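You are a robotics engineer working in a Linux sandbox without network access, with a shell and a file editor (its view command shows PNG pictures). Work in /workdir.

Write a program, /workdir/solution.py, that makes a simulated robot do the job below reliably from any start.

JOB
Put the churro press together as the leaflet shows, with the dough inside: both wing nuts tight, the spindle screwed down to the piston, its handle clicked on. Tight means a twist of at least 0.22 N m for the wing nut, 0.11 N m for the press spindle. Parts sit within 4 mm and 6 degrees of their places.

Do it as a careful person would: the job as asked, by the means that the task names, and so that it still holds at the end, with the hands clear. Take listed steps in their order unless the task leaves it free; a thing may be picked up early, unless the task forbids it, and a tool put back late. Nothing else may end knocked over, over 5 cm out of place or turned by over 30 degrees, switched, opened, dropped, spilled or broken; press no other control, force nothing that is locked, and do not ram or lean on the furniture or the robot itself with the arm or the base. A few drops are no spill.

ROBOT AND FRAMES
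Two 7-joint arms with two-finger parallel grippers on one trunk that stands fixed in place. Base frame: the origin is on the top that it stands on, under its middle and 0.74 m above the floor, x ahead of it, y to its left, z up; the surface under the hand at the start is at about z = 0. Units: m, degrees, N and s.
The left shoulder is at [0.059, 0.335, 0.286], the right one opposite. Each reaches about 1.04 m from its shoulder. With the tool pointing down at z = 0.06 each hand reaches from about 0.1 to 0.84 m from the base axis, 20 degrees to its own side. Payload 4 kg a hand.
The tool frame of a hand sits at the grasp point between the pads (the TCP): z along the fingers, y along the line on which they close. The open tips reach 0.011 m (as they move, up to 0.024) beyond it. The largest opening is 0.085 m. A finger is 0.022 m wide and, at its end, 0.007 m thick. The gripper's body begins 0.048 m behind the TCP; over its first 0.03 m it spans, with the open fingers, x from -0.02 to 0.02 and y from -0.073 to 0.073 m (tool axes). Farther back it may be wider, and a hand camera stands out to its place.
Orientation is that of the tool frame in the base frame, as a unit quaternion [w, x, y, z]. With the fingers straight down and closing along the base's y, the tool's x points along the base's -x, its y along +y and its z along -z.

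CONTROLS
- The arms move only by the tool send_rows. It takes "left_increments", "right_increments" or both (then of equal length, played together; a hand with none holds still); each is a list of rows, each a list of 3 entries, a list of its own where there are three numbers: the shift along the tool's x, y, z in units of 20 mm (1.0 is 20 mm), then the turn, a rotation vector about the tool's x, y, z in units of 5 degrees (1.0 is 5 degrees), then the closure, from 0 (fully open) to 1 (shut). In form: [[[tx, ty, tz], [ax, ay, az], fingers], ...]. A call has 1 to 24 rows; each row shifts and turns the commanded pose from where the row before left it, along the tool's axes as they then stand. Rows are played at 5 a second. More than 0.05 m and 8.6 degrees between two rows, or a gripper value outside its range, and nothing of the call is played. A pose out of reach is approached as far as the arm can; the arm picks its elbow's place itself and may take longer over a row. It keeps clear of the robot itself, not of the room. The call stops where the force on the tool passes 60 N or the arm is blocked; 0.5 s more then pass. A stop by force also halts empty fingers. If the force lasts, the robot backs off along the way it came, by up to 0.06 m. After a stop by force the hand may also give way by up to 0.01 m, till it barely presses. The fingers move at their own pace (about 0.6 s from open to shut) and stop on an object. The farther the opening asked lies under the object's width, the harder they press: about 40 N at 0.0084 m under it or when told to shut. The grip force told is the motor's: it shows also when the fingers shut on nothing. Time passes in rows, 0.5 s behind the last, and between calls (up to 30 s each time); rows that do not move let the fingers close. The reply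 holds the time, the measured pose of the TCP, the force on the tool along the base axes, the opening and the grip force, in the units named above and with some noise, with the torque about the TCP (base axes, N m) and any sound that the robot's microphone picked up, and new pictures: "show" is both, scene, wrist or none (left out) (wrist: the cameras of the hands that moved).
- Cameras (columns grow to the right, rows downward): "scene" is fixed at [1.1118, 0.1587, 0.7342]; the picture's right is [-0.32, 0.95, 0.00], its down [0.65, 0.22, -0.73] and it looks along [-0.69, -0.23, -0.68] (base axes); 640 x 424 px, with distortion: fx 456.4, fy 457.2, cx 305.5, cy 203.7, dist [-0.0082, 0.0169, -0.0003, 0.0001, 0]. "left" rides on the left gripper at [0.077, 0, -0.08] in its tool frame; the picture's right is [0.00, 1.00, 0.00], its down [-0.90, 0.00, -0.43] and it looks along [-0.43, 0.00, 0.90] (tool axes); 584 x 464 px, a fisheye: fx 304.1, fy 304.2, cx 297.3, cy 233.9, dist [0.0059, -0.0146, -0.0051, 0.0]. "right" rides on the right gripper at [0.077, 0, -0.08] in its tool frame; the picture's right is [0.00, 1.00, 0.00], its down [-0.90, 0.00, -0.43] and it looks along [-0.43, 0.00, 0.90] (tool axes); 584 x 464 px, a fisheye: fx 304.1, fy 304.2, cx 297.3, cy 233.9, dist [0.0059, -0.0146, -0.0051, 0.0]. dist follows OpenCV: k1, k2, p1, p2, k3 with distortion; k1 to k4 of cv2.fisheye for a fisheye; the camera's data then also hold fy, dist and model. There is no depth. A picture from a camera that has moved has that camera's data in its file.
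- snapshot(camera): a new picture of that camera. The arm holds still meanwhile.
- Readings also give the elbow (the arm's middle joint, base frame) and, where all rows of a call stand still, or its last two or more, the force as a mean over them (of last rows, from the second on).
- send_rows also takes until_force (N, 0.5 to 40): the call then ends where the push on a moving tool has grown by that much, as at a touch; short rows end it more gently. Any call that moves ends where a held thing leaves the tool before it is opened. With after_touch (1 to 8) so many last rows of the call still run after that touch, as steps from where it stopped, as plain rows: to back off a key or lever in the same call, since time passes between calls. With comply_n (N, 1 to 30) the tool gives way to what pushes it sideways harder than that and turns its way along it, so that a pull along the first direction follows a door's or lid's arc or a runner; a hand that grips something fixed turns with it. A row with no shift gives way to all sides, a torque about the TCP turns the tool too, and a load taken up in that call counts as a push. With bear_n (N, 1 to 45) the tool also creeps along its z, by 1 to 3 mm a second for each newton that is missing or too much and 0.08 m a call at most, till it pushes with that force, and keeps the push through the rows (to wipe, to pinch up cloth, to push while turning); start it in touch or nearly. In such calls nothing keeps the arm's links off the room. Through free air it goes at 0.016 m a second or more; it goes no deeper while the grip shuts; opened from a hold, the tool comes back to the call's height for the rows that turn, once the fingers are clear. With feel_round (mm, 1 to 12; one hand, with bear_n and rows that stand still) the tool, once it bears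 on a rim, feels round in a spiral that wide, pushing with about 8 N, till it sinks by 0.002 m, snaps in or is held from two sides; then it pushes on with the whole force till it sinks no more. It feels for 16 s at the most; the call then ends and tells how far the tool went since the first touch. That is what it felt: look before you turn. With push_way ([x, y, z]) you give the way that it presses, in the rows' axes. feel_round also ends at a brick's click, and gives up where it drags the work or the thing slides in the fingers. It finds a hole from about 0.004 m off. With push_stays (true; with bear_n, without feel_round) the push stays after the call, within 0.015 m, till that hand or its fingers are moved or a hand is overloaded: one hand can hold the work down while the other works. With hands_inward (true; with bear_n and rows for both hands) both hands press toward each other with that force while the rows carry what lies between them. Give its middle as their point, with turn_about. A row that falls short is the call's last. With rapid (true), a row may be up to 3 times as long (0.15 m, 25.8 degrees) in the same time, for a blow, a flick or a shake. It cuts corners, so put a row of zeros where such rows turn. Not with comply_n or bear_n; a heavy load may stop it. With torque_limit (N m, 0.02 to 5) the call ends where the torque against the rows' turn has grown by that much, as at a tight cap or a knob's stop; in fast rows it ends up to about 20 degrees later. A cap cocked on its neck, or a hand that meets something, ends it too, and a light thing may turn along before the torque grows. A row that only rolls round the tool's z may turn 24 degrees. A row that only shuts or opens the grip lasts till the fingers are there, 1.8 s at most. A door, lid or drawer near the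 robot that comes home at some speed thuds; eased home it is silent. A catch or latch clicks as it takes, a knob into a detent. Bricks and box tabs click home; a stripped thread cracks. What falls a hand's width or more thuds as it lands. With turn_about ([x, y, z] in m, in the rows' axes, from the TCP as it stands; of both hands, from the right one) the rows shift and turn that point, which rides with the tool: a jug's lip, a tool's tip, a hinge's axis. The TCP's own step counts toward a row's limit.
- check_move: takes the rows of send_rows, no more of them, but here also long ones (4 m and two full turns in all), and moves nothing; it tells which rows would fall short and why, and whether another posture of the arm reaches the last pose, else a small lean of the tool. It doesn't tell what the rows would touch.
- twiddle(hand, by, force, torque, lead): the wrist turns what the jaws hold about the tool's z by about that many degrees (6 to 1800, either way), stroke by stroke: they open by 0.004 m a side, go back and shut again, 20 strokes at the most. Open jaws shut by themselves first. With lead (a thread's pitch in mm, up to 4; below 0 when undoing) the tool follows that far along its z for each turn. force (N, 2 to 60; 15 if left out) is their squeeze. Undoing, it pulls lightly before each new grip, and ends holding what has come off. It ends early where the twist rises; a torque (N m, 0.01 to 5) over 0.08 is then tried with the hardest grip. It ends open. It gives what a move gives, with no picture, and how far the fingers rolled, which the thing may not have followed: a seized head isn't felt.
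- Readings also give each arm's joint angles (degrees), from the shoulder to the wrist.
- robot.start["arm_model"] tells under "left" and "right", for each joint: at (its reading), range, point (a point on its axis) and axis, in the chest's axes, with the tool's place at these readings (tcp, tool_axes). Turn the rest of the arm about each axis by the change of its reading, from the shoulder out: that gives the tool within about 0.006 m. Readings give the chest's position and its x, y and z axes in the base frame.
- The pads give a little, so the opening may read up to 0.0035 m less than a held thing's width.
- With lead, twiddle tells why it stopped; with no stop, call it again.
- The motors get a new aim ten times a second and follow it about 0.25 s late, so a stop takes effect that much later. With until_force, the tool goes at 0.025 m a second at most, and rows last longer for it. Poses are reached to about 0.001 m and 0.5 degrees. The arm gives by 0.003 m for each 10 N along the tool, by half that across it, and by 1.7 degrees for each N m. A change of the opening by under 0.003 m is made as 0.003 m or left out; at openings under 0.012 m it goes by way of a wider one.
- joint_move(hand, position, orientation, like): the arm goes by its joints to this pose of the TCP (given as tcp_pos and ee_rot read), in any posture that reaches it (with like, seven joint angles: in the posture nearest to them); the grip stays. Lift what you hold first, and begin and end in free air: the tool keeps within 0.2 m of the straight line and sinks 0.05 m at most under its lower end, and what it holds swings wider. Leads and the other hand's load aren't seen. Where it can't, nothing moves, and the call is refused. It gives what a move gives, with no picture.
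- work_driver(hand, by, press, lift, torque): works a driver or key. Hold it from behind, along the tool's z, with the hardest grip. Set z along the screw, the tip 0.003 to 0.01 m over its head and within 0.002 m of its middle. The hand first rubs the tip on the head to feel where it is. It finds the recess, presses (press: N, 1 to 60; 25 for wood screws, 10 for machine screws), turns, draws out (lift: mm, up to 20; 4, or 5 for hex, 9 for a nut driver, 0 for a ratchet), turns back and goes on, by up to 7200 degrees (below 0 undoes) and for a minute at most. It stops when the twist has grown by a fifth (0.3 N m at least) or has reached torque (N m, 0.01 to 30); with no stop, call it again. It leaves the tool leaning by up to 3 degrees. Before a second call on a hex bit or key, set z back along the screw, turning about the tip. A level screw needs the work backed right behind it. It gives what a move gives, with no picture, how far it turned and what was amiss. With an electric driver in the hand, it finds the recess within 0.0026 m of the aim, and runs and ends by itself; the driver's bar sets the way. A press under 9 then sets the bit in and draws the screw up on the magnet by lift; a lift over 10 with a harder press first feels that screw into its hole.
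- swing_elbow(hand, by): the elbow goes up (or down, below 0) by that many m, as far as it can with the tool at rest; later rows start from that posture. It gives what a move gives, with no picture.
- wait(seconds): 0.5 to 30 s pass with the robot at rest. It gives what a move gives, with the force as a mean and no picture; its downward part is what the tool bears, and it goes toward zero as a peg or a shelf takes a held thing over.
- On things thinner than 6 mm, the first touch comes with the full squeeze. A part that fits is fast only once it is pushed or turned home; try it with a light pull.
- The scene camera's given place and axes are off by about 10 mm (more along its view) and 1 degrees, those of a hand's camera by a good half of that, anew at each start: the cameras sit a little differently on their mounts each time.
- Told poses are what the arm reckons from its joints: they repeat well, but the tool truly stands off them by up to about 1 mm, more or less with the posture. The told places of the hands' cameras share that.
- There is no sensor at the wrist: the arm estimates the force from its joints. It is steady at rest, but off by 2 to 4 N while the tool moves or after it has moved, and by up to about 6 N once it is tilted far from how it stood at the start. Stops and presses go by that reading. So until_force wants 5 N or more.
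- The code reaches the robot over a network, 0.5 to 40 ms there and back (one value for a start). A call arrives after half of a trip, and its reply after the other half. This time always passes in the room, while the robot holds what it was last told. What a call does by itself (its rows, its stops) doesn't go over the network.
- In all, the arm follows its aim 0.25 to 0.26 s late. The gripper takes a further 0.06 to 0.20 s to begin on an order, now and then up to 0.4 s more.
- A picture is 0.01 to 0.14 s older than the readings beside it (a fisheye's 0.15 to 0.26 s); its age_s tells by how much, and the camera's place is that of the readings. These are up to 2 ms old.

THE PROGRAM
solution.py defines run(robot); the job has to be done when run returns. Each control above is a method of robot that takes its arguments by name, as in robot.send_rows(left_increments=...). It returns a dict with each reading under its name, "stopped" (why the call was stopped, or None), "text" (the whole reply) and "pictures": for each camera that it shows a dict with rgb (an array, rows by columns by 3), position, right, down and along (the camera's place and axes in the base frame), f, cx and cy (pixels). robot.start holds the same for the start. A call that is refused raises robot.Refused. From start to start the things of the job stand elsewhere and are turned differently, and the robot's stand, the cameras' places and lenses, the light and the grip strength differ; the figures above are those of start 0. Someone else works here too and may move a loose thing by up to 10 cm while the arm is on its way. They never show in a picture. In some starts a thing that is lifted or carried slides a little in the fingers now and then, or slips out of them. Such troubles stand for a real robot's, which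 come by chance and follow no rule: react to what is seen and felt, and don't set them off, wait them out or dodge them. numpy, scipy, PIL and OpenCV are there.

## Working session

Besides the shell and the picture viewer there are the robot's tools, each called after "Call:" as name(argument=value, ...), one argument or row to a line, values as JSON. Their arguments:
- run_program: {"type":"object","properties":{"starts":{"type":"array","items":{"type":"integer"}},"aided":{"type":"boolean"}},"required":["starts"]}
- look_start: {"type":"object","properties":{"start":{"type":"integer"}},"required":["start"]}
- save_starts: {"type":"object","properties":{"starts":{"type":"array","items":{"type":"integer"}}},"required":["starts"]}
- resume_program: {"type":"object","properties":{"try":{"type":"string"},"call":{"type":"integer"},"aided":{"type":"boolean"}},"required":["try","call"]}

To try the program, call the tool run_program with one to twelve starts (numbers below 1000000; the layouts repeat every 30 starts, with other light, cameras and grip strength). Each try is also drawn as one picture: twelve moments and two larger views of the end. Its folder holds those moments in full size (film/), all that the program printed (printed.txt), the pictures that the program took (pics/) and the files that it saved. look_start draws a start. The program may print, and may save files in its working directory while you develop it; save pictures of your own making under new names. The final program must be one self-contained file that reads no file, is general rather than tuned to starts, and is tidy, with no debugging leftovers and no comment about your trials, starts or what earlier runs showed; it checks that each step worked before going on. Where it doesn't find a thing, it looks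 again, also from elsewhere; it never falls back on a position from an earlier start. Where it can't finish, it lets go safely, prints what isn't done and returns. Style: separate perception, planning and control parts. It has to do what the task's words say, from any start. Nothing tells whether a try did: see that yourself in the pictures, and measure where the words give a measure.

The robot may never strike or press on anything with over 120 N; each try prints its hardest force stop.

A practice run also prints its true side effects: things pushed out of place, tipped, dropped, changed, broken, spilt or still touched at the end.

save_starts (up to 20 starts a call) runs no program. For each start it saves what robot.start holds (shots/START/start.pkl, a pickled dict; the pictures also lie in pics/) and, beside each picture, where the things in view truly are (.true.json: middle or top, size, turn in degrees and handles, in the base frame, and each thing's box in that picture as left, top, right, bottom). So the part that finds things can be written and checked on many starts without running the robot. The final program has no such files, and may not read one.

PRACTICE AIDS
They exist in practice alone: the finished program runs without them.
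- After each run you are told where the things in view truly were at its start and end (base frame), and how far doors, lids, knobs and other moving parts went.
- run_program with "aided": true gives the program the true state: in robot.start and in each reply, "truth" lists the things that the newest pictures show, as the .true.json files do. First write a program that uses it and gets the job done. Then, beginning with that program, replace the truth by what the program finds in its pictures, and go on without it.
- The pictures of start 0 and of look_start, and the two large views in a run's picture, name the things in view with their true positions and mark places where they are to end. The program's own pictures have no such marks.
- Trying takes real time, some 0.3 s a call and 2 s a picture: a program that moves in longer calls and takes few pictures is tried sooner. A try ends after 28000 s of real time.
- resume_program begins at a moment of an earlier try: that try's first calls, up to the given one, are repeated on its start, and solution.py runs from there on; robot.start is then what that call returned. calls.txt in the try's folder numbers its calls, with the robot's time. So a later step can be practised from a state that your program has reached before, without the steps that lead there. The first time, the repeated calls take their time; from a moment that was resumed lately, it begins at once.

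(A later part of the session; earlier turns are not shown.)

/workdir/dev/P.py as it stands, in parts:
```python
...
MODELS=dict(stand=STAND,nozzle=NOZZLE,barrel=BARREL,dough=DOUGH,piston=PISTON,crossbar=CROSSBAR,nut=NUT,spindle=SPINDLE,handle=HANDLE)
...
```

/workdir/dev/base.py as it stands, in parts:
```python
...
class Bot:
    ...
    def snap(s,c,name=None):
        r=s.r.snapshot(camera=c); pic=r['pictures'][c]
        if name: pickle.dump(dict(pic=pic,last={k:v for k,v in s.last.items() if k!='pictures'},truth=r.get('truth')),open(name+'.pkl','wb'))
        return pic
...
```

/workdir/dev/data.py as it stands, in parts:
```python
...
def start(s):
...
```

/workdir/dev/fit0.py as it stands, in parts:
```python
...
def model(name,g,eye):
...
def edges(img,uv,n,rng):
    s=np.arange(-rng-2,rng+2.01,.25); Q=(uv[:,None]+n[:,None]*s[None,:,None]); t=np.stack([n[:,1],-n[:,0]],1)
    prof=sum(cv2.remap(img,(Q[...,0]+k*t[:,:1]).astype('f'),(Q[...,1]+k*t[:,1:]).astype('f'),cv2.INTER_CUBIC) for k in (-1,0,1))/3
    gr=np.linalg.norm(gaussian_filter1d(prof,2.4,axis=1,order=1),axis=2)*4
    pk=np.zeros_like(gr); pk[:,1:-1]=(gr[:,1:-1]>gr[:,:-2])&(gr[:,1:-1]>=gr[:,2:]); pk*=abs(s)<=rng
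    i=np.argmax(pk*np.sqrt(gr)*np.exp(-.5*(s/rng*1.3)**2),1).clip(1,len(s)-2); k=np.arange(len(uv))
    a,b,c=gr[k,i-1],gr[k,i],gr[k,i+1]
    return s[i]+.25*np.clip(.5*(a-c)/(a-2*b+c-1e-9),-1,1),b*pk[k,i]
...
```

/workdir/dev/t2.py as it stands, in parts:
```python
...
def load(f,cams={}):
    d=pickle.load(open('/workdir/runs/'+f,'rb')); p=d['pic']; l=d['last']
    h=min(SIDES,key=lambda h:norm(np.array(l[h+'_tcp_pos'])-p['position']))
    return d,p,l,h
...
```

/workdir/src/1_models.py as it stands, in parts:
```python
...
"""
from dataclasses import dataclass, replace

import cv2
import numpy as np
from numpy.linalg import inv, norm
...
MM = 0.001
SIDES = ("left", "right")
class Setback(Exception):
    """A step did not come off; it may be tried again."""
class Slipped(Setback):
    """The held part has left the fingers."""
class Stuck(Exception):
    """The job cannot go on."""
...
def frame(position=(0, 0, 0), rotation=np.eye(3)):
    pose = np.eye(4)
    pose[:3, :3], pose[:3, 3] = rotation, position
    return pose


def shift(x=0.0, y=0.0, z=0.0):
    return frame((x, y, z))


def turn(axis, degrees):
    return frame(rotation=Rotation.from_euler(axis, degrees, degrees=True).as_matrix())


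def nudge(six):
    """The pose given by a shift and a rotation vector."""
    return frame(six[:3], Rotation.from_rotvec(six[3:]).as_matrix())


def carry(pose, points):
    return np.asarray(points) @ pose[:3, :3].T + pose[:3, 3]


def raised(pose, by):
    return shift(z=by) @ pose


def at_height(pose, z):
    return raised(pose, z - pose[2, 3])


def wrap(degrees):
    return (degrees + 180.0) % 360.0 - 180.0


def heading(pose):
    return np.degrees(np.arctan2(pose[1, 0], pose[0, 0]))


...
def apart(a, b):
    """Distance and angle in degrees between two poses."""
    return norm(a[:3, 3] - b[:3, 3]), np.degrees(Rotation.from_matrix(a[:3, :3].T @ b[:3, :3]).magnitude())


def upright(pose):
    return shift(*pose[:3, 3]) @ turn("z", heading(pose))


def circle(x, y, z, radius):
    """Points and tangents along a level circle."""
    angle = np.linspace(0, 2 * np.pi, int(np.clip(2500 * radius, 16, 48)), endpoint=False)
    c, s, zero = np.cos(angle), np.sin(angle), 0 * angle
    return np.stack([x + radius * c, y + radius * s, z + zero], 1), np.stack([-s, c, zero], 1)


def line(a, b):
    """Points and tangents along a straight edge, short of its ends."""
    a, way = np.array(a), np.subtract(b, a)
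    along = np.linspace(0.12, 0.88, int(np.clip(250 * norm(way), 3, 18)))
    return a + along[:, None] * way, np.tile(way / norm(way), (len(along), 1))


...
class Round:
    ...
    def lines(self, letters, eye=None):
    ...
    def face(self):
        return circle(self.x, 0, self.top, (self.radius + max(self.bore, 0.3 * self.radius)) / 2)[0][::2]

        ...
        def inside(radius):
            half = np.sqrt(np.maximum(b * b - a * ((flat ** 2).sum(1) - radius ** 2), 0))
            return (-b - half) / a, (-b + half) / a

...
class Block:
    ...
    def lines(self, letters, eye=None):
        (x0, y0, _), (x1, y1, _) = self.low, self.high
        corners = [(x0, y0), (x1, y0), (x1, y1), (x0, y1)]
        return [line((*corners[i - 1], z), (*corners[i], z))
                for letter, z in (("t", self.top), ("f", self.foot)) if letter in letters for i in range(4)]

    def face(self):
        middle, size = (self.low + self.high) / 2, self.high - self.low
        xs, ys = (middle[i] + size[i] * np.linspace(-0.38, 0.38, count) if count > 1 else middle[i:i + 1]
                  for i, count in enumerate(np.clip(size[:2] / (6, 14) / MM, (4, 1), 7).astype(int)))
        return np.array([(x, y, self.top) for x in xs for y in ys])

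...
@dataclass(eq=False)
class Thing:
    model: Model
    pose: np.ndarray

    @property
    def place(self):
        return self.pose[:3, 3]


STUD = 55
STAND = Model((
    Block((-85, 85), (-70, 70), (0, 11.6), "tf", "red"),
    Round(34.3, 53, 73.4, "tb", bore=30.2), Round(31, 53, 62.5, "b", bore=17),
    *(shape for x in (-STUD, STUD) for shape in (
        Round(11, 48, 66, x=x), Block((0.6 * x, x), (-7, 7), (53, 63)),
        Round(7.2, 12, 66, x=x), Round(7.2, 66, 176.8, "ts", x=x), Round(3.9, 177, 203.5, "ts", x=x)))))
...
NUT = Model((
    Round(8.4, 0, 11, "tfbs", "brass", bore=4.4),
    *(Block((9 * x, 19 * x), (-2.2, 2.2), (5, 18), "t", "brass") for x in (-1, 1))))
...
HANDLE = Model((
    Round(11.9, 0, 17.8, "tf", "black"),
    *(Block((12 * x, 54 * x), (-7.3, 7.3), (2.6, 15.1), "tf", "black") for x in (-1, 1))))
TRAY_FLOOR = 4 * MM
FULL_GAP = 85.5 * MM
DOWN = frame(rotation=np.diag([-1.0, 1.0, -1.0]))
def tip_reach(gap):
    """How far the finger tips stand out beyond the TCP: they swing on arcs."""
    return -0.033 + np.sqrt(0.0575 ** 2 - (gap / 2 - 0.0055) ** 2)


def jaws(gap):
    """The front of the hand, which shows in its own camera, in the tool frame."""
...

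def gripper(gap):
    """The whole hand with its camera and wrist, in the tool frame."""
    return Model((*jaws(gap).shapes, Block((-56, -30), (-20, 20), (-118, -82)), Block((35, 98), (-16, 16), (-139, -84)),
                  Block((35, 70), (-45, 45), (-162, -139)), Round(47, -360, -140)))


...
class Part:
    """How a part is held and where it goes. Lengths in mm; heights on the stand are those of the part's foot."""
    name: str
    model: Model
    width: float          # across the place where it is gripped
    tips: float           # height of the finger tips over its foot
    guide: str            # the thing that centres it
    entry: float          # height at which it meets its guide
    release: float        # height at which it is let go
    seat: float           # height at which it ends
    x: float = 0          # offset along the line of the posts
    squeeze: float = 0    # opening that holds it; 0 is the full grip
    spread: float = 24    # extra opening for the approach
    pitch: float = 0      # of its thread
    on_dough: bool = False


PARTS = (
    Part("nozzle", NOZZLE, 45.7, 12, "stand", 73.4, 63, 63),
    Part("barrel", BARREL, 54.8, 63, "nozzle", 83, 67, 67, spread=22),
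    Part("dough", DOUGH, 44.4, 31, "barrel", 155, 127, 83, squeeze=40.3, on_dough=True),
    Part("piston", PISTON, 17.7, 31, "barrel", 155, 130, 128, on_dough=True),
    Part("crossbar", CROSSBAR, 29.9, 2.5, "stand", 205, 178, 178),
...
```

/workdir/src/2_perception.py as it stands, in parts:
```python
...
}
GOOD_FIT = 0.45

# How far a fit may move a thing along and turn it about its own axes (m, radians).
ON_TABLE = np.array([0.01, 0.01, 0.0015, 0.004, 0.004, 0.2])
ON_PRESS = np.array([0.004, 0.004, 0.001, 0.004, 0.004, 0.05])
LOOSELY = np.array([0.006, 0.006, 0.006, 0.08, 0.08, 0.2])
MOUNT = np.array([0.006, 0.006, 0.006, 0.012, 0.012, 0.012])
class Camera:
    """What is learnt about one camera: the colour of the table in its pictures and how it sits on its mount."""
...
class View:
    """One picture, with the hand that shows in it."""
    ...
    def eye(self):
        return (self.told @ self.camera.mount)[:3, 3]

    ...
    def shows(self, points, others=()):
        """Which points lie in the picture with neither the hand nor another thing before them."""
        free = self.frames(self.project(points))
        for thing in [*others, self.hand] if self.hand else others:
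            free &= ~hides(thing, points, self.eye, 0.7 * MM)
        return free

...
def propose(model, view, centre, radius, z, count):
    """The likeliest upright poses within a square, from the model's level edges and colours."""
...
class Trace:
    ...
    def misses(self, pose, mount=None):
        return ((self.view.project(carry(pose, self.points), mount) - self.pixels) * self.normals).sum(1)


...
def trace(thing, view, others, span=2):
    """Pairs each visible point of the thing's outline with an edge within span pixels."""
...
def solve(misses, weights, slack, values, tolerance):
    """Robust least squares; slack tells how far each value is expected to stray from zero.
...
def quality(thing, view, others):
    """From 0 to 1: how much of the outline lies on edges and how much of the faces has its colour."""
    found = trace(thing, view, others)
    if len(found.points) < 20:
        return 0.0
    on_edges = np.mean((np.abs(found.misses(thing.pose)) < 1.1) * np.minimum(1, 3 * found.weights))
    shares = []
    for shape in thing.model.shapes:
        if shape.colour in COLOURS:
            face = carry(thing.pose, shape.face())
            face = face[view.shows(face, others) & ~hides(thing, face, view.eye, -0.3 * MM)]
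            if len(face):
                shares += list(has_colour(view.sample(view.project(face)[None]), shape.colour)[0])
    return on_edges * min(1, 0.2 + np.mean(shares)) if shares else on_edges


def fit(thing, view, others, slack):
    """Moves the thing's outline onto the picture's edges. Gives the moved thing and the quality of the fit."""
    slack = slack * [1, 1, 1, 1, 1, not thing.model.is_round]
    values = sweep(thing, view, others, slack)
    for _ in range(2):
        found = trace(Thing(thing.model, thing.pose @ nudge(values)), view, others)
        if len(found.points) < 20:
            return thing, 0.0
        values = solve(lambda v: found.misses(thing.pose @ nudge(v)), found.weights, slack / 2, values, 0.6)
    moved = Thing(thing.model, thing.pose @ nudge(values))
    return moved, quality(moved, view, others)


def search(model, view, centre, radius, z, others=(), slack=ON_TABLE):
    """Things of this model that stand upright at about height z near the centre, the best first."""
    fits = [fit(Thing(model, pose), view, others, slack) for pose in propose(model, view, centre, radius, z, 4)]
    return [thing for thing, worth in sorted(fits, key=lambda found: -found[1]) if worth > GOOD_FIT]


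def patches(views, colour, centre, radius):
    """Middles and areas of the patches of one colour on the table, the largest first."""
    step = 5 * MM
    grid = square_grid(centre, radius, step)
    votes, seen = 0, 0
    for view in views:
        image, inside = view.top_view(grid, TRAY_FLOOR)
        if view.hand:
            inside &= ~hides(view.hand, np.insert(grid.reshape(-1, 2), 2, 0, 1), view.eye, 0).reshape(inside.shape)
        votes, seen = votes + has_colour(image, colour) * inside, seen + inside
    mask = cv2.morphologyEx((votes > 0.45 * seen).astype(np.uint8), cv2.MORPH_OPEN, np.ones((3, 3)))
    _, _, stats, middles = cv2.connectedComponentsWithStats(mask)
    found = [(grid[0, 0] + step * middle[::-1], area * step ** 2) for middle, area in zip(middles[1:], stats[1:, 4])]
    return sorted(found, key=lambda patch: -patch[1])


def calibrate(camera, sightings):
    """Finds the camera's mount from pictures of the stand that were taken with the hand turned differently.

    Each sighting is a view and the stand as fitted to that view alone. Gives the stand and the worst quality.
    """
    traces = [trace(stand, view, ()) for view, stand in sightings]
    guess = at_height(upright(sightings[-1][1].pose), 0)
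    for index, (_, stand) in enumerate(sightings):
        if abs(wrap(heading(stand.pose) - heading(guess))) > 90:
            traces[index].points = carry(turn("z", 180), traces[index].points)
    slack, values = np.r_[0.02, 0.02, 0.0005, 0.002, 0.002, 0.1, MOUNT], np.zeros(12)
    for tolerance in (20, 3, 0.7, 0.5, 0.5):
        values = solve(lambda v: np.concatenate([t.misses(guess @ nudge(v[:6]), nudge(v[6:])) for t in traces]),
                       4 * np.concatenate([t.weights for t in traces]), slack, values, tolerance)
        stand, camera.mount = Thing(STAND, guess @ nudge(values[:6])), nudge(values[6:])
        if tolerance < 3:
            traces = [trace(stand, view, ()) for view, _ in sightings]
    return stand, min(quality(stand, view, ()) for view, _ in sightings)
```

View /workdir/pics/t.png

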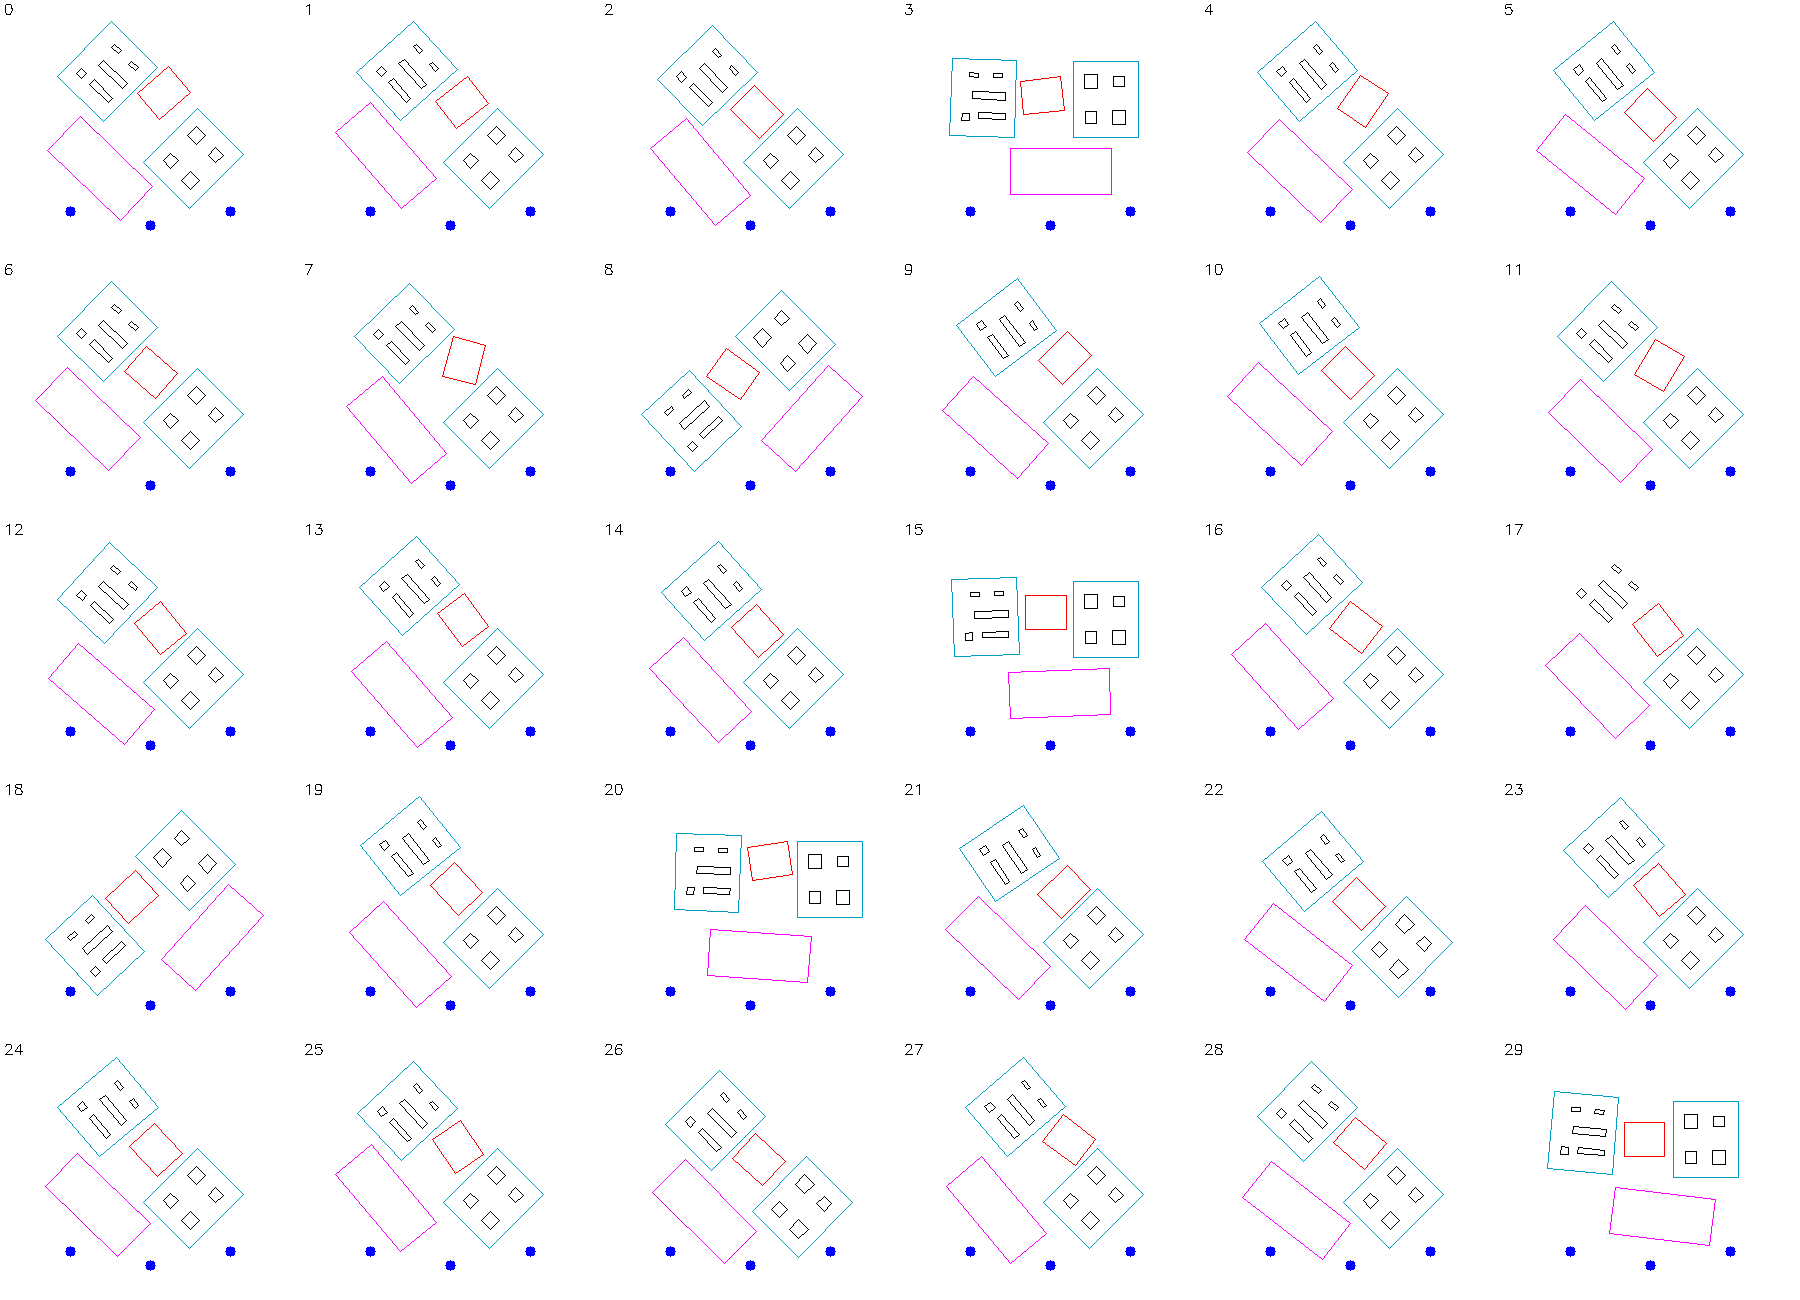

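```bash
cd /workdir; cat runs/*/printed.txt | grep -iE "stop|ended|felt|sank|heard|left the|short|grown" | sed -E 's/^.*(gap [0-9.]+)//' | cut -c1-330 | sed -E 's/[0-9.]+/#/g' | sort | uniq -c | sort -rn | head -30; cat dev/e10.py | head -60; cat dev/e12.py | head -50; head -20 runs/017_start3/calls.txt
```

```text
      7 stopped stopped in row # (left hand): the force on the tool changed by as much as was asked; the commanded pose now lies on the row's line, as far along as the tool got
      5    | left joints allow a turn about the tool's z of: [#, -#] | stopped in row # (left hand): the force on the tool changed by as much as was asked; the commanded pose now lies on the row's line, as far along as the tool got
      3 CHECK R barrel -# # {'stopped': None, 'every row is in reach': ''} | every row is in reach
      2 stopped stopped in row # (right hand): the force on the tool changed by as much as was asked; the commanded pose now lies on the row's line, as far along as the tool got
      2 CHECK R barrel -# # {'stopped': None, 'right hand would fall short': 'row # (row #: joint # at its end (# is at the shoulder); short by # m and # degrees; no clear posture reaches the last pose from here; it does with the tool turned by [-#, #, #] degrees about the base axes)'} | right hand would fall short: row
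      2 CHECK L ok # {'stopped': None, 'every row is in reach': ''} | every row is in reach
      2 CHECK L far # {'stopped': None, 'every row is in reach': ''} | every row is in reach
      2 CHECK L barrel # {'stopped': None, 'every row is in reach': ''} | every row is in reach
      2  # J [#, #, -#, #, #, #, #] stopped in row # (right hand): the force on the tool changed by as much as was asked; the commanded pose now lies on the row's line, as far along as the tool got
      2   pindle [#, #] -# # [#, #] handle [#, #] # # [#, #] stopped in row # (left hand): the force on the tool changed by as much []
      2    | right joints allow a turn about the tool's z of: [#, -#] | stopped in row # (right hand): the force on the tool changed by as much as was asked; the commanded pose now lies on the row's line, as far along as the tool got
      2    | left joints allow a turn about the tool's z of: [#, -#] | heard: snap
      1 stopped stopped in row # (right hand): the held thing left the tool; the commanded pose is now the measured one
      1 CHECK R barrel -# # {'stopped': None, 'right hand would fall short': 'row # (row #: joint # at its end (# is at the shoulder); short by # m and # degrees; no clear posture reaches the last pose from here; it does with the tool turned by [-#, -#, #] degrees about the base axes)'} | right hand would fall short: r
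      1  # J [-#, #, -#, #, #, #, #] stopped in row # (right hand): the held thing left the tool; the commanded pose is now the measured one
      1  # J [#, #, -#, #, #, #, -#] stopped in row # (left hand): the force on the tool changed by as much as was asked; the commanded pose now lies on the row's line, as far along as the tool got
      1  # J [#, #, -#, #, #, #, #] stopped in row # (right hand): the held thing left the tool; the commanded pose is now the measured one
      1  # J [#, #, -#, #, #, #, #] stopped in row # (left hand): the force on the tool changed by as much as was asked; the commanded pose now lies on the row's line, as far along as the tool got
      1  # J [#, #, #, #, -#, #, -#] stopped in row # (left hand): the torque grew by the amount asked; the commanded pose is now the measured one
      1   piston [#, #] # # [#, #] pindle [#, #] -# # [#, #] stopped in row # (left hand): the force on the tool changed by as much []
      1   ng nut [#, #] # # [#, #] ng nut [#, -#] -# # [#, #] stopped in row # (left hand): the force on the tool changed by as much []
      1   ng nut [#, #] # # [#, #] ng nut [#, -#] # # [#, #] stopped in row # (left hand): the torque grew by the amount asked; the []
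      1   handle [#, #] # # [#, #] stopped in row # (left hand): the force on the tool changed by as much []
      1   handle [#, #] # # [#, #] stopped in row # (left hand): it sank and bears again, or is held from []
      1    | right joints allow a turn about the tool's z of: [#, -#] | stopped in row # (right hand): the held thing left the tool; the commanded pose is now the measured one
      1    | right joints allow a turn about the tool's z of: [#, #] | stopped in row # (right hand): the held thing left the tool; the commanded pose is now the measured one
      1    | left joints allow a turn about the tool's z of: [#, -#] | the left tool went since the first touch: [-#, #, -#] | stopped in row # (left hand): it sank and bears again, or is held from two sides; the commanded pose is now the measured one
      1    | left joints allow a turn about the tool's z of: [#, -#] | stopped in row # (left hand): the torque grew by the amount asked; the commanded pose is now the measured one
def run(robot):
    b=Bot(robot); h='left'; b.g[h]=clo(0.05)
    S=np.array([0.5422,0.0351]); p,R=b.pose(h)
    b.move(h,[p[0],p[1],0.28],R)
    xy=(0.6284,0.3184); R=down(88.3); off=0.002+tip(0.017)
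    b.move(h,[*xy,0.27],R,g=clo(0.04)); b.move(h,[*xy,0.07],R)
    b.move(h,[*xy,0.004+off],R); grip(b,h,1); state(b,h,'grip','nut',True,0)
    b.move(h,[*xy,0.27],R)
    a=np.radians(95.5); P=S-0.055*np.array([np.cos(a),np.sin(a)])+[0.0012,0]; R=down(230)
    b.move(h,[*P,0.27],down(160)); b.move(h,[*P,0.27],R); b.move(h,[*P,0.210+off],R); state(b,h,'over','nut',True); b.snap(h,'nut_over')
    b.move(h,[*P,0.195+off],R,step=0.003,until_force=6); state(b,h,'down','nut'); b.snap(h,'nut_down')
    for k in range(14):
        if k<9: b.rows(h,[[[0,0,0.00125/0.02/16],[0,0,4.5],1]]*8,torque_limit=0.35)
        else: b.rows(h,[[[0,0,0.00125/0.02/48],[0,0,1.5],1]]*24,torque_limit=0.35)
        state(b,h,f'turn {k}','nut')
        if b.last['stopped']:
            b.rows(h,[Z+[1]]*3); state(b,h,'still','nut'); break
        grip(b,h,clo(0.05)); b.rows(h,[[[0,0,0],[0,0,-4.5],clo(0.05)]]*8); grip(b,h,1); state(b,h,'regrip','nut')
    grip(b,h,clo(0.05)); state(b,h,'open','nut|stand',True)
    p,R=b.pose(h); b.move(h,[p[0],p[1],0.30],R); b.snap(h,'nut_done')
    xy=(0.4541,0.3532); R=down(135); off=0.046+tip(0.03)
    b.move(h,[*xy,0.30],R,g=clo(0.055)); b.move(h,[*xy,0.12],R); b.snap(h,'spin_pre')
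    b.move(h,[*xy,0.004+off],R); grip(b,h,1); state(b,h,'grip','spindle',True,0)
    b.move(h,[*xy,0.10+off],R,step=0.01); state(b,h,'up','spindle',False,0)
    b.move(h,[*xy,0.24+off],R); b.snap(h,'spin_held'); R=down(230)
    b.move(h,[*S,0.24+off],R); b.move(h,[*S,0.198+off],R); state(b,h,'over','spindle',True); b.snap(h,'spin_over')
    b.move(h,[*S,0.175+off],R,step=0.003,until_force=6); state(b,h,'down','spindle|piston'); b.snap(h,'spin_down')
def run(robot):
    b=Bot(robot); h='left'; b.g[h]=clo(0.045)
    S=np.array([0.5422,0.0351]); p,R=b.pose(h)
    b.move(h,[*S,0.30],R,g=0)
    for i,(a,el) in enumerate(((140,75),(185,75))):
        d=np.array([-np.cos(np.radians(a)),-np.sin(np.radians(a)),0]); c=np.array([*S,0.248])+0.115*(d*np.cos(np.radians(el))+[0,0,np.sin(np.radians(el))])
        p,R=look(c+[0,0,0.012],np.array([*S,0.248])+d*0.03,-d)
        p[2]=max(p[2],0.275)
        b.move(h,p,R); b.rows(h,[Z+[0]]*2); b.snap(h,f'pin{i}')
    R=down(140); b.move(h,[*S,0.31],R)
    xy=(0.4562,0.2436); R=down(88.3); off=0.002+tip(0.024)
    b.move(h,[*xy,0.31],R,g=clo(0.045)); b.move(h,[*xy,0.07],R); b.snap(h,'han_pre')
    b.move(h,[*xy,0.004+off],R); grip(b,h,1); state(b,h,'grip','handle',True,0)
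    b.move(h,[*xy,0.27+off],R); b.snap(h,'han_held'); R=down(95.5)
    b.move(h,[*S,0.27+off],R); b.move(h,[*S,0.254+off],R); state(b,h,'over','handle',True); b.snap(h,'han_over')
    b.move(h,[*S,0.228+off],R,step=0.003,until_force=6); state(b,h,'down','handle|spindle'); extra(b); b.snap(h,'han_down')
    for k in range(14):
        b.rows(h,[[[0,0,0.05],[0,0,0],1]]*1+[Z+[1]]*2); state(b,h,'push','handle|spindle'); extra(b)
        if b.last['left_contact_force'][2]>48 or 'click' in b.last['text']: break
    b.snap(h,'han_pushed')
1 3.1 s send_rows
2 6.2 s send_rows
3 8.5 s send_rows
4 8.5 s snapshot
5 8.5 s snapshot
6 8.5 s snapshot
7 9.3 s send_rows
8 10.9 s send_rows
9 12.4 s send_rows
10 12.4 s snapshot
11 12.4 s snapshot
12 14.7 s send_rows
13 17.2 s send_rows
14 19.2 s send_rows
15 20.0 s send_rows
16 20.7 s send_rows
17 20.7 s snapshot
18 22.4 s send_rows
19 22.4 s snapshot
20 23.8 s send_rows
```

```bash
cd /workdir; cut -c1-260 runs/017_start3/printed.txt | head -60; python - <<'E'
import pickle
d=pickle.load(open('shots/3/start.pkl','rb')); print(d.keys()); print(d['arm_model']['left']); print(d['pictures']['left'].keys())
E
```

```text
grip 88.1 [0.4564, 0.2433, 0.0307] J7 114.4 F [-1.4, -1.5, -0.6] T 0.07 gap 0.024  handle [0.456, 0.244] 88.0 1 [0.004, 0.024]  []
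over 95.4 [0.5417, 0.0359, 0.2805] J7 70.4 F [0.3, 0.2, 0.4] T -0.05 gap 0.024  handle [0.542, 0.036] 96.0 1 [0.254, 0.274]  []
stopped stopped in row 8 (left hand): the force on the tool changed by as much as was asked; the commanded pose now lies on the row's line, as far along as the tool got
down 95.5 [0.5419, 0.035, 0.2637] J7 70.6 F [-0.8, -0.2, 1.3] T 0.15 gap 0.024  pindle [0.542, 0.035] -177.0 0 [0.176, 0.248] handle [0.542, 0.035] 96.0 0 [0.237, 0.257] stopped in row 8 (left hand): the force on the tool changed by as much []
   | left joints allow a turn about the tool's z of: [120.0, -260.0] | stopped in row 8 (left hand): the force on the tool changed by as much as was asked; the commanded pose now lies on the row's line, as far along as the tool got
push 95.5 [0.542, 0.035, 0.2637] J7 70.7 F [-1.6, -1.5, 2.5] T 0.15 gap 0.024  pindle [0.542, 0.035] -177.0 0 [0.176, 0.248] handle [0.542, 0.035] 96.0 0 [0.237, 0.257]  []
   | left joints allow a turn about the tool's z of: [120.0, -260.0]
push 95.5 [0.542, 0.035, 0.2637] J7 70.7 F [-2.1, -1.1, 4.1] T 0.14 gap 0.024  pindle [0.542, 0.035] -177.0 0 [0.176, 0.248] handle [0.542, 0.035] 96.0 0 [0.237, 0.257]  []
   | left joints allow a turn about the tool's z of: [120.0, -260.0]
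push 95.5 [0.542, 0.035, 0.2636] J7 70.7 F [-2.4, -1.1, 5.5] T 0.14 gap 0.024  pindle [0.542, 0.035] -177.0 0 [0.176, 0.248] handle [0.542, 0.035] 96.0 0 [0.237, 0.257]  []
   | left joints allow a turn about the tool's z of: [120.0, -260.0]
push 95.4 [0.542, 0.035, 0.2636] J7 70.8 F [-2.8, -0.9, 7.1] T 0.14 gap 0.024  pindle [0.542, 0.035] -177.0 0 [0.176, 0.248] handle [0.542, 0.035] 96.0 0 [0.237, 0.257]  []
   | left joints allow a turn about the tool's z of: [120.0, -270.0]
push 95.4 [0.542, 0.035, 0.2636] J7 70.8 F [-3.1, -0.8, 8.5] T 0.14 gap 0.024  pindle [0.542, 0.035] -177.0 0 [0.176, 0.248] handle [0.542, 0.035] 96.0 0 [0.237, 0.257]  []
   | left joints allow a turn about the tool's z of: [120.0, -270.0]
push 95.4 [0.542, 0.035, 0.2635] J7 70.8 F [-3.5, -0.7, 10.1] T 0.13 gap 0.024  pindle [0.542, 0.035] -177.0 0 [0.176, 0.248] handle [0.542, 0.035] 96.0 0 [0.237, 0.257]  []
   | left joints allow a turn about the tool's z of: [120.0, -270.0]
push 95.4 [0.5421, 0.035, 0.2635] J7 70.8 F [-3.9, -0.4, 11.6] T 0.14 gap 0.024  pindle [0.542, 0.035] -177.0 0 [0.176, 0.248] handle [0.542, 0.035] 96.0 0 [0.237, 0.257]  []
   | left joints allow a turn about the tool's z of: [120.0, -270.0]
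push 95.4 [0.5421, 0.035, 0.2634] J7 70.8 F [-4.3, -0.2, 13.1] T 0.15 gap 0.024  pindle [0.542, 0.035] -177.0 0 [0.176, 0.248] handle [0.542, 0.035] 96.0 0 [0.237, 0.257]  []
   | left joints allow a turn about the tool's z of: [120.0, -270.0]
push 95.4 [0.5421, 0.035, 0.2633] J7 70.8 F [-4.9, 0.0, 14.4] T 0.13 gap 0.024  pindle [0.542, 0.035] -177.0 0 [0.176, 0.248] handle [0.542, 0.035] 96.0 0 [0.237, 0.257]  []
   | left joints allow a turn about the tool's z of: [120.0, -270.0]
push 95.4 [0.5419, 0.0347, 0.2625] J7 70.8 F [-4.4, -0.3, 14.4] T 0.14 gap 0.024  pindle [0.542, 0.035] -177.0 0 [0.176, 0.248] handle [0.542, 0.035] 96.0 0 [0.236, 0.256]  []
   | left joints allow a turn about the tool's z of: [120.0, -270.0] | heard: snap
push 95.4 [0.5419, 0.0347, 0.2625] J7 70.8 F [-4.7, -0.1, 15.9] T 0.14 gap 0.024  pindle [0.542, 0.035] -177.0 0 [0.176, 0.248] handle [0.542, 0.035] 96.0 0 [0.236, 0.256]  []
   | left joints allow a turn about the tool's z of: [120.0, -270.0]
push 95.4 [0.5419, 0.0347, 0.2625] J7 70.8 F [-5.1, 0.1, 17.5] T 0.15 gap 0.024  pindle [0.542, 0.035] -177.0 0 [0.176, 0.248] handle [0.542, 0.035] 96.0 0 [0.236, 0.256]  []
   | left joints allow a turn about the tool's z of: [120.0, -270.0]
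push 95.4 [0.5419, 0.0347, 0.2625] J7 70.8 F [-5.4, 0.3, 18.9] T 0.16 gap 0.024  pindle [0.542, 0.035] -177.0 0 [0.176, 0.248] handle [0.542, 0.035] 96.0 0 [0.236, 0.256]  []
   | left joints allow a turn about the tool's z of: [120.0, -270.0]
push 95.4 [0.5419, 0.0347, 0.2625] J7 70.9 F [-5.8, 0.5, 20.3] T 0.16 gap 0.024  pindle [0.542, 0.035] -177.0 0 [0.176, 0.248] handle [0.542, 0.035] 96.0 0 [0.236, 0.256]  []
   | left joints allow a turn about the tool's z of: [120.0, -270.0]
dict_keys(['stopped', 'text', 'time_s', 'left_tcp_pos', 'left_ee_rot', 'left_contact_force', 'left_torque', 'left_finger_gap', 'left_grasp_force', 'left_joint angles', 'left_elbow', 'right_tcp_pos', 'right_ee_rot', 'right_contact_force', 'right_torque', 'right_finger_gap', 'right_grasp_force', 'right_joint angles', 'right_elbow', 'chest position', 'chest axes', 'pictures', 'arm_model'])
{'at': [0.35, 17.09, -30.51, 94.26, 9.08, 71.12, 147.29], 'range': [[-175.0, 175.0], [-126.0, 126.0], [-175.0, 175.0], [2.0, 145.0], [-175.0, 175.0], [-117.0, 117.0], [-175.0, 175.0]], 'point': [[0.06, 0.33, -0.1283], [0.06, 0.3354, 0.0], [0.1219, 0.3414, 0.2011], [0.1806, 0.3355, 0.4032], [0.3434, 0.2235, 0.3367], [0.4277, 0.1692, 0.3024], [0.4276, 0.1691, 0.135]], 'axis': [[0.0, 0.0, -1.0], [0.0061, 1.0, 0.0], [0.2938, -0.0018, 0.9559], [0.4905, 0.8586, -0.1491], [0.7964, -0.5111, -0.3235], [0.5402, 0.8415, 0.0003], [0.0003, 0.0001, -1.0]], 'slides': [False, False, False, False, False, False, False], 'tcp': [0.4277, 0.1691, -0.0071], 'tool_axes': [[-1.0, -0.0003, -0.0003], [-0.0003, 1.0, 0.0001], [0.0003, 0.0001, -1.0]]}
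dict_keys(['position', 'right', 'down', 'along', 'f', 'cx', 'cy', 'fy', 'dist', 'model', 'age_s', 'rgb'])
```

```bash
cd /workdir; python - <<'E'
s=open('src/1_models.py').read()
s=s.replace("from dataclasses import dataclass, replace\n","from dataclasses import dataclass\nfrom functools import lru_cache\nfrom itertools import product\n")
s=s.replace('''class Thing:
    model: Model
    pose: np.ndarray
''','''class Thing:
    model: Model
    pose: np.ndarray
    worth: float = 0.0    # how well it fitted the picture it was last seen in, from 0 to 1
''')
s=s.replace("int(np.clip(2500 * radius, 16, 48))","int(np.clip(2800 * radius, 20, 64))")
s=s.replace('''    on_dough: bool = False

''','''    on_dough: bool = False

    @property
    def ways_round(self):
        """The headings on the stand at which it may be put in."""
        return range(0, 360, 15 if self.model.is_round or self.pitch else 180)

''')
open('src/1_models.py','w').write(s)
s=open('src/2_perception.py').read()
s=s.replace("GOOD_FIT = 0.45","GOOD_FIT = 0.55\nFEWEST_POINTS = 18")
s=s.replace("len(found.points) < 20","len(found.points) < FEWEST_POINTS")
s=s.replace('''    """Moves the thing's outline onto the picture's edges. Gives the moved thing and the quality of the fit."""''','''    """The thing, moved so that its outline lies on the picture's edges."""''')
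s=s.replace("            return thing, 0.0\n","            return Thing(thing.model, thing.pose)\n")
s=s.replace("    return moved, quality(moved, view, others)\n","    moved.worth = quality(moved, view, others)\n    return moved\n")
a=s.index('def search('); b=s.index('def patches(')
s=s[:a]+'''def share_shown(thing, view, others):
    """How much of the thing's top the view shows."""
    rims = [points for shape in thing.model.shapes if shape.edges for points, _ in shape.lines("t")]
    return view.shows(carry(thing.pose, np.vstack(rims)), others).mean()


def search(model, view, centre, radius, z, others):
    """Things of this model that stand upright at about height z near the centre."""
    fits = [fit(Thing(model, pose), view, others, ON_TABLE) for pose in propose(model, view, centre, radius, z, 3)]
    return [thing for thing in fits if thing.worth > GOOD_FIT and share_shown(thing, view, others) > 0.6]


'''+s[b:]
s=s.replace("ON_TABLE = np.array([0.01, 0.01, 0.0015, 0.004, 0.004, 0.2])","ON_TABLE = np.array([0.006, 0.006, 0.0015, 0.004, 0.004, 0.15])")
s=s.replace("LOOSELY = np","IN_HAND = np.array([0.002, 0.002, 0.0015, 0.004, 0.006, 0.02])\nUNCALIBRATED = np.array([0.012, 0.012, 0.015, 0.04, 0.04, 0.1])\nLOOSELY = np")
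s+='''

class Bench:
    """What is known of the things on the table."""

    def __init__(self):
        self.stand = None
        self.trays = []
        self.loose = []
        self.fitted = {}

    def press(self, stand=None):
        """The stand and the parts on it, by name."""
        stand = stand or self.stand
        return {"stand": stand, **{part.name: Thing(part.model, stand.pose @ pose) for part, pose in self.fitted.items()}}

    def things(self, without=None):
        return [thing for thing in [*self.press().values(), *self.loose] if thing is not without]

    def seat(self, part, height):
        """Where the part's foot lies at this height (mm) on the stand, centred on what guides it."""
        guide = self.press()[part.guide].pose
        centre = self.stand.pose if part.guide == "stand" else shift(*guide[:2, 3] - self.stand.place[:2]) @ self.stand.pose
        return centre @ shift(part.x * MM, 0, height * MM)

    def see_stand(self, view, held=()):
        """Brings the stand's pose up to date. Tells whether the view showed it."""
        def fitted(pose):
            pose = pose @ turn("z", 180 * (abs(wrap(heading(pose) - heading(self.stand.pose))) > 90))
            stand = Thing(STAND, at_height(upright(pose), 0))
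            return fit(stand, view, [*list(self.press(stand).values())[1:], *held], ON_PRESS)

        stand = fitted(self.stand.pose)
        if stand.worth < 0.7:
            stand = max(stand, *map(fitted, propose(STAND, view, self.stand.place, 0.12, 0, 2)), key=lambda s: s.worth)
        if stand.worth > GOOD_FIT:
            self.stand = stand
        return stand.worth > GOOD_FIT

    def see_part(self, part, view, slack, held=()):
        """Fits a part that is on the stand."""
        press = self.press()
        thing = press.pop(part.name)
        return fit(thing, view, [*press.values(), *held], slack)

    def survey(self, view, centre, radius):
        """Brings the loose parts near the centre up to date."""
        wanted = [part.model for part in PARTS if part not in self.fitted]
        press = list(self.press().values())
        unseen = [thing for thing in self.loose
                  if np.abs(thing.place[:2] - centre[:2]).max() > radius or share_shown(thing, view, press) < 0.8]
        found = [thing for model in dict.fromkeys(wanted) for thing in search(model, view, centre, radius, TRAY_FLOOR, press)]
        self.loose = []
        for thing in sorted(found + unseen, key=lambda t: 0.05 * (t in unseen) - t.worth):
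            if thing.model in wanted and clearance([thing], surfaces(self.things())) > -1 * MM:
                wanted.remove(thing.model)
                self.loose.append(thing)
'''
open('src/2_perception.py','w').write(s)
s=open('src/1_models.py').read()
s=s.replace('''STUD = 55
''','''@lru_cache(maxsize=None)
def surface(model):
    """Points spread over the tops and sides of a model."""
    points = []
    for shape in model.shapes:
        rim = np.vstack([found for found, _ in shape.lines("t")])[::2]
        points += [shape.face(), *(rim - (0, 0, down) for down in np.arange(0, shape.top - shape.foot, 0.012))]
    return np.vstack(points)


def surfaces(things):
    return np.vstack([carry(thing.pose, surface(thing.model)) for thing in things])


def clearance(things, points):
    """The least distance from these things to these points, below zero where one is inside."""
    least = 0.1
    for thing in things:
        near = carry(inv(thing.pose), points[norm(points[:, :2] - thing.place[:2], axis=1) < 0.2])
        if len(near):
            least = min(least, *(shape.distance(near).min() for shape in thing.model.shapes))
    return least


STUD = 55
''')
open('src/1_models.py','w').write(s)
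E
cat > src/3_planning.py <<'E'


# ======================================================================================================
# Planning
# ======================================================================================================

WRIST = 0.3095                    # from the TCP back to the wrist
NEAREST, FARTHEST = 0.26, 0.72    # from the shoulder to the wrist
MOST_ROLL = 140
LEANS = (0, 8, 16, 24, -8, -16)   # above 0 the camera rises over the part and the wrist draws away from it
OVER_LOOSE_PARTS = 0.115
OVER_EVERYTHING = 0.37
ROW_LENGTH, ROW_TURN = 0.04, 8.0


def yaw_of(tool):
    return np.degrees(np.arctan2(-tool[0, 1], tool[1, 1]))


def straight(start, goal, pace=ROW_LENGTH, spin=None, turn_pace=ROW_TURN):
    """Poses a row apart from start to goal; spin is the turn about the vertical, by default the shorter way."""
    spin = wrap(yaw_of(goal) - yaw_of(start)) if spin is None else spin
    rest = Rotation.from_matrix((inv(start) @ turn("z", -spin) @ goal)[:3, :3]).as_rotvec()
    way = goal[:3, 3] - start[:3, 3]
    count = int(max(1, np.ceil(norm(way) / pace - 1e-6), np.ceil((abs(spin) + np.degrees(norm(rest))) / turn_pace - 1e-6)))
    return [frame(start[:3, 3] + share * way, (turn("z", share * spin) @ start @ nudge([0, 0, 0, *share * rest]))[:3, :3])
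            for share in np.arange(1, count + 1) / count]


class Reach:
    """Where one arm gets with its elbow up. Roll is the hand's turn away from the middle of its last joint."""

    def __init__(self, shoulder):
        self.shoulder = shoulder

    def to_wrist(self, tool):
        return carry(tool, (0, 0, -WRIST)) - self.shoulder

    def bearing(self, tool):
        x, y, _ = self.to_wrist(tool)
        return np.degrees(np.arctan2(y, x))

    def roll(self, tool):
        return wrap(yaw_of(tool) - self.bearing(tool) - 180)

    def pointing_down(self, place, roll=0):
        return shift(*place) @ turn("z", self.bearing(shift(*place) @ DOWN) + 180 + roll) @ DOWN

    def strain(self, tool):
        """0 where the arm is at ease, infinite where it does not get."""
        stretch, roll = norm(self.to_wrist(tool)), abs(self.roll(tool))
        if not NEAREST <= stretch <= FARTHEST or roll > MOST_ROLL:
            return np.inf
        return (max(0, 0.30 - stretch, stretch - 0.67) / 0.025) ** 2 + (roll / MOST_ROLL) ** 4

    def within(self, tool):
        """The pose itself, or the nearest one at its height that is in reach."""
        way = self.to_wrist(tool)
        low, high = (np.sqrt(max(limit ** 2 - way[2] ** 2, 0.01)) for limit in (NEAREST - 0.005, FARTHEST + 0.005))
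        return shift(*way[:2] * (np.clip(norm(way[:2]), low, high) / norm(way[:2]) - 1)) @ tool

    def route(self, start, goal, carried, obstacles, lowest=0):
        """Up, across and down, as low as the obstacles allow. carried holds things in the tool frame."""
        spin = self.roll(goal) - self.roll(start) + wrap(self.bearing(goal) - self.bearing(start))
        if norm(goal[:2, 3] - start[:2, 3]) < 0.008 and apart(start, goal)[1] < 3:
            return [self.within(pose) for pose in straight(start, goal)]
        hangs = start[2, 3] - carry(start, surfaces(carried))[:, 2].min()
        z = max(start[2, 3], goal[2, 3], lowest, OVER_LOOSE_PARTS + hangs)
        while True:
            across = [self.within(pose) for pose in straight(at_height(start, z), at_height(goal, z), spin=spin)]
            if z > OVER_EVERYTHING or all(clearance(moved(carried, pose), obstacles) > 0.02 for pose in across):
                break
            z += 0.015
        up, down = straight(start, at_height(start, z)), straight(at_height(goal, z), goal)
        return [*map(self.within, up), *across, *map(self.within, down)]


def moved(things, by):
    return [Thing(thing.model, by @ thing.pose) for thing in things]


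def holding(part, lean):
    """The pose of the tool in the frame of the part that it holds."""
    tips = (part.tips + 11 * abs(np.sin(np.radians(lean)))) * MM
    return shift(z=tips) @ DOWN @ turn("y", lean) @ shift(z=-tip_reach(part.width * MM))


def facing(thing, yaw):
    """The thing's pose, given the heading nearest to yaw among those at which it looks the same."""
    by = wrap(yaw - heading(thing.pose))
    return thing.pose @ turn("z", by if thing.model.is_round else 180 * (abs(by) > 90))


def open_gap(part):
    return (part.width + part.spread) * MM


def crowding(part, tool, obstacles):
    """0 where the open hand has room at this pose, infinite where it would touch something."""
    room = clearance([Thing(gripper(open_gap(part)), tool)], obstacles)
    return np.inf if room < 3 * MM else (max(0, 0.016 - room) / 0.004) ** 2


@dataclass
class Plan:
    """One way of carrying a part to the stand: yaw is its heading as it is taken, way_round that on the stand."""
    cost: float
    side: str
    thing: Thing
    lean: float
    yaw: float
    way_round: float


def passing_height(part, bench):
    """The height (mm) at which the part's foot is clear of all that is on the stand."""
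    return max(surfaces(bench.press().values())[:, 2].max() / MM, part.entry) + 15


def placings(part, bench, reach, hold):
    """The cost of each way round at which the part can be put on the stand with this hold, the cheapest first."""
    press, costs = surfaces(bench.press().values()), []
    for way_round in part.ways_round:
        high, low = (bench.seat(part, height) @ turn("z", way_round) @ hold
                     for height in (passing_height(part, bench), part.release))
        cost = max(reach.strain(high), reach.strain(low))
        if cost < np.inf:
            costs.append((cost + crowding(part, low, press), way_round))
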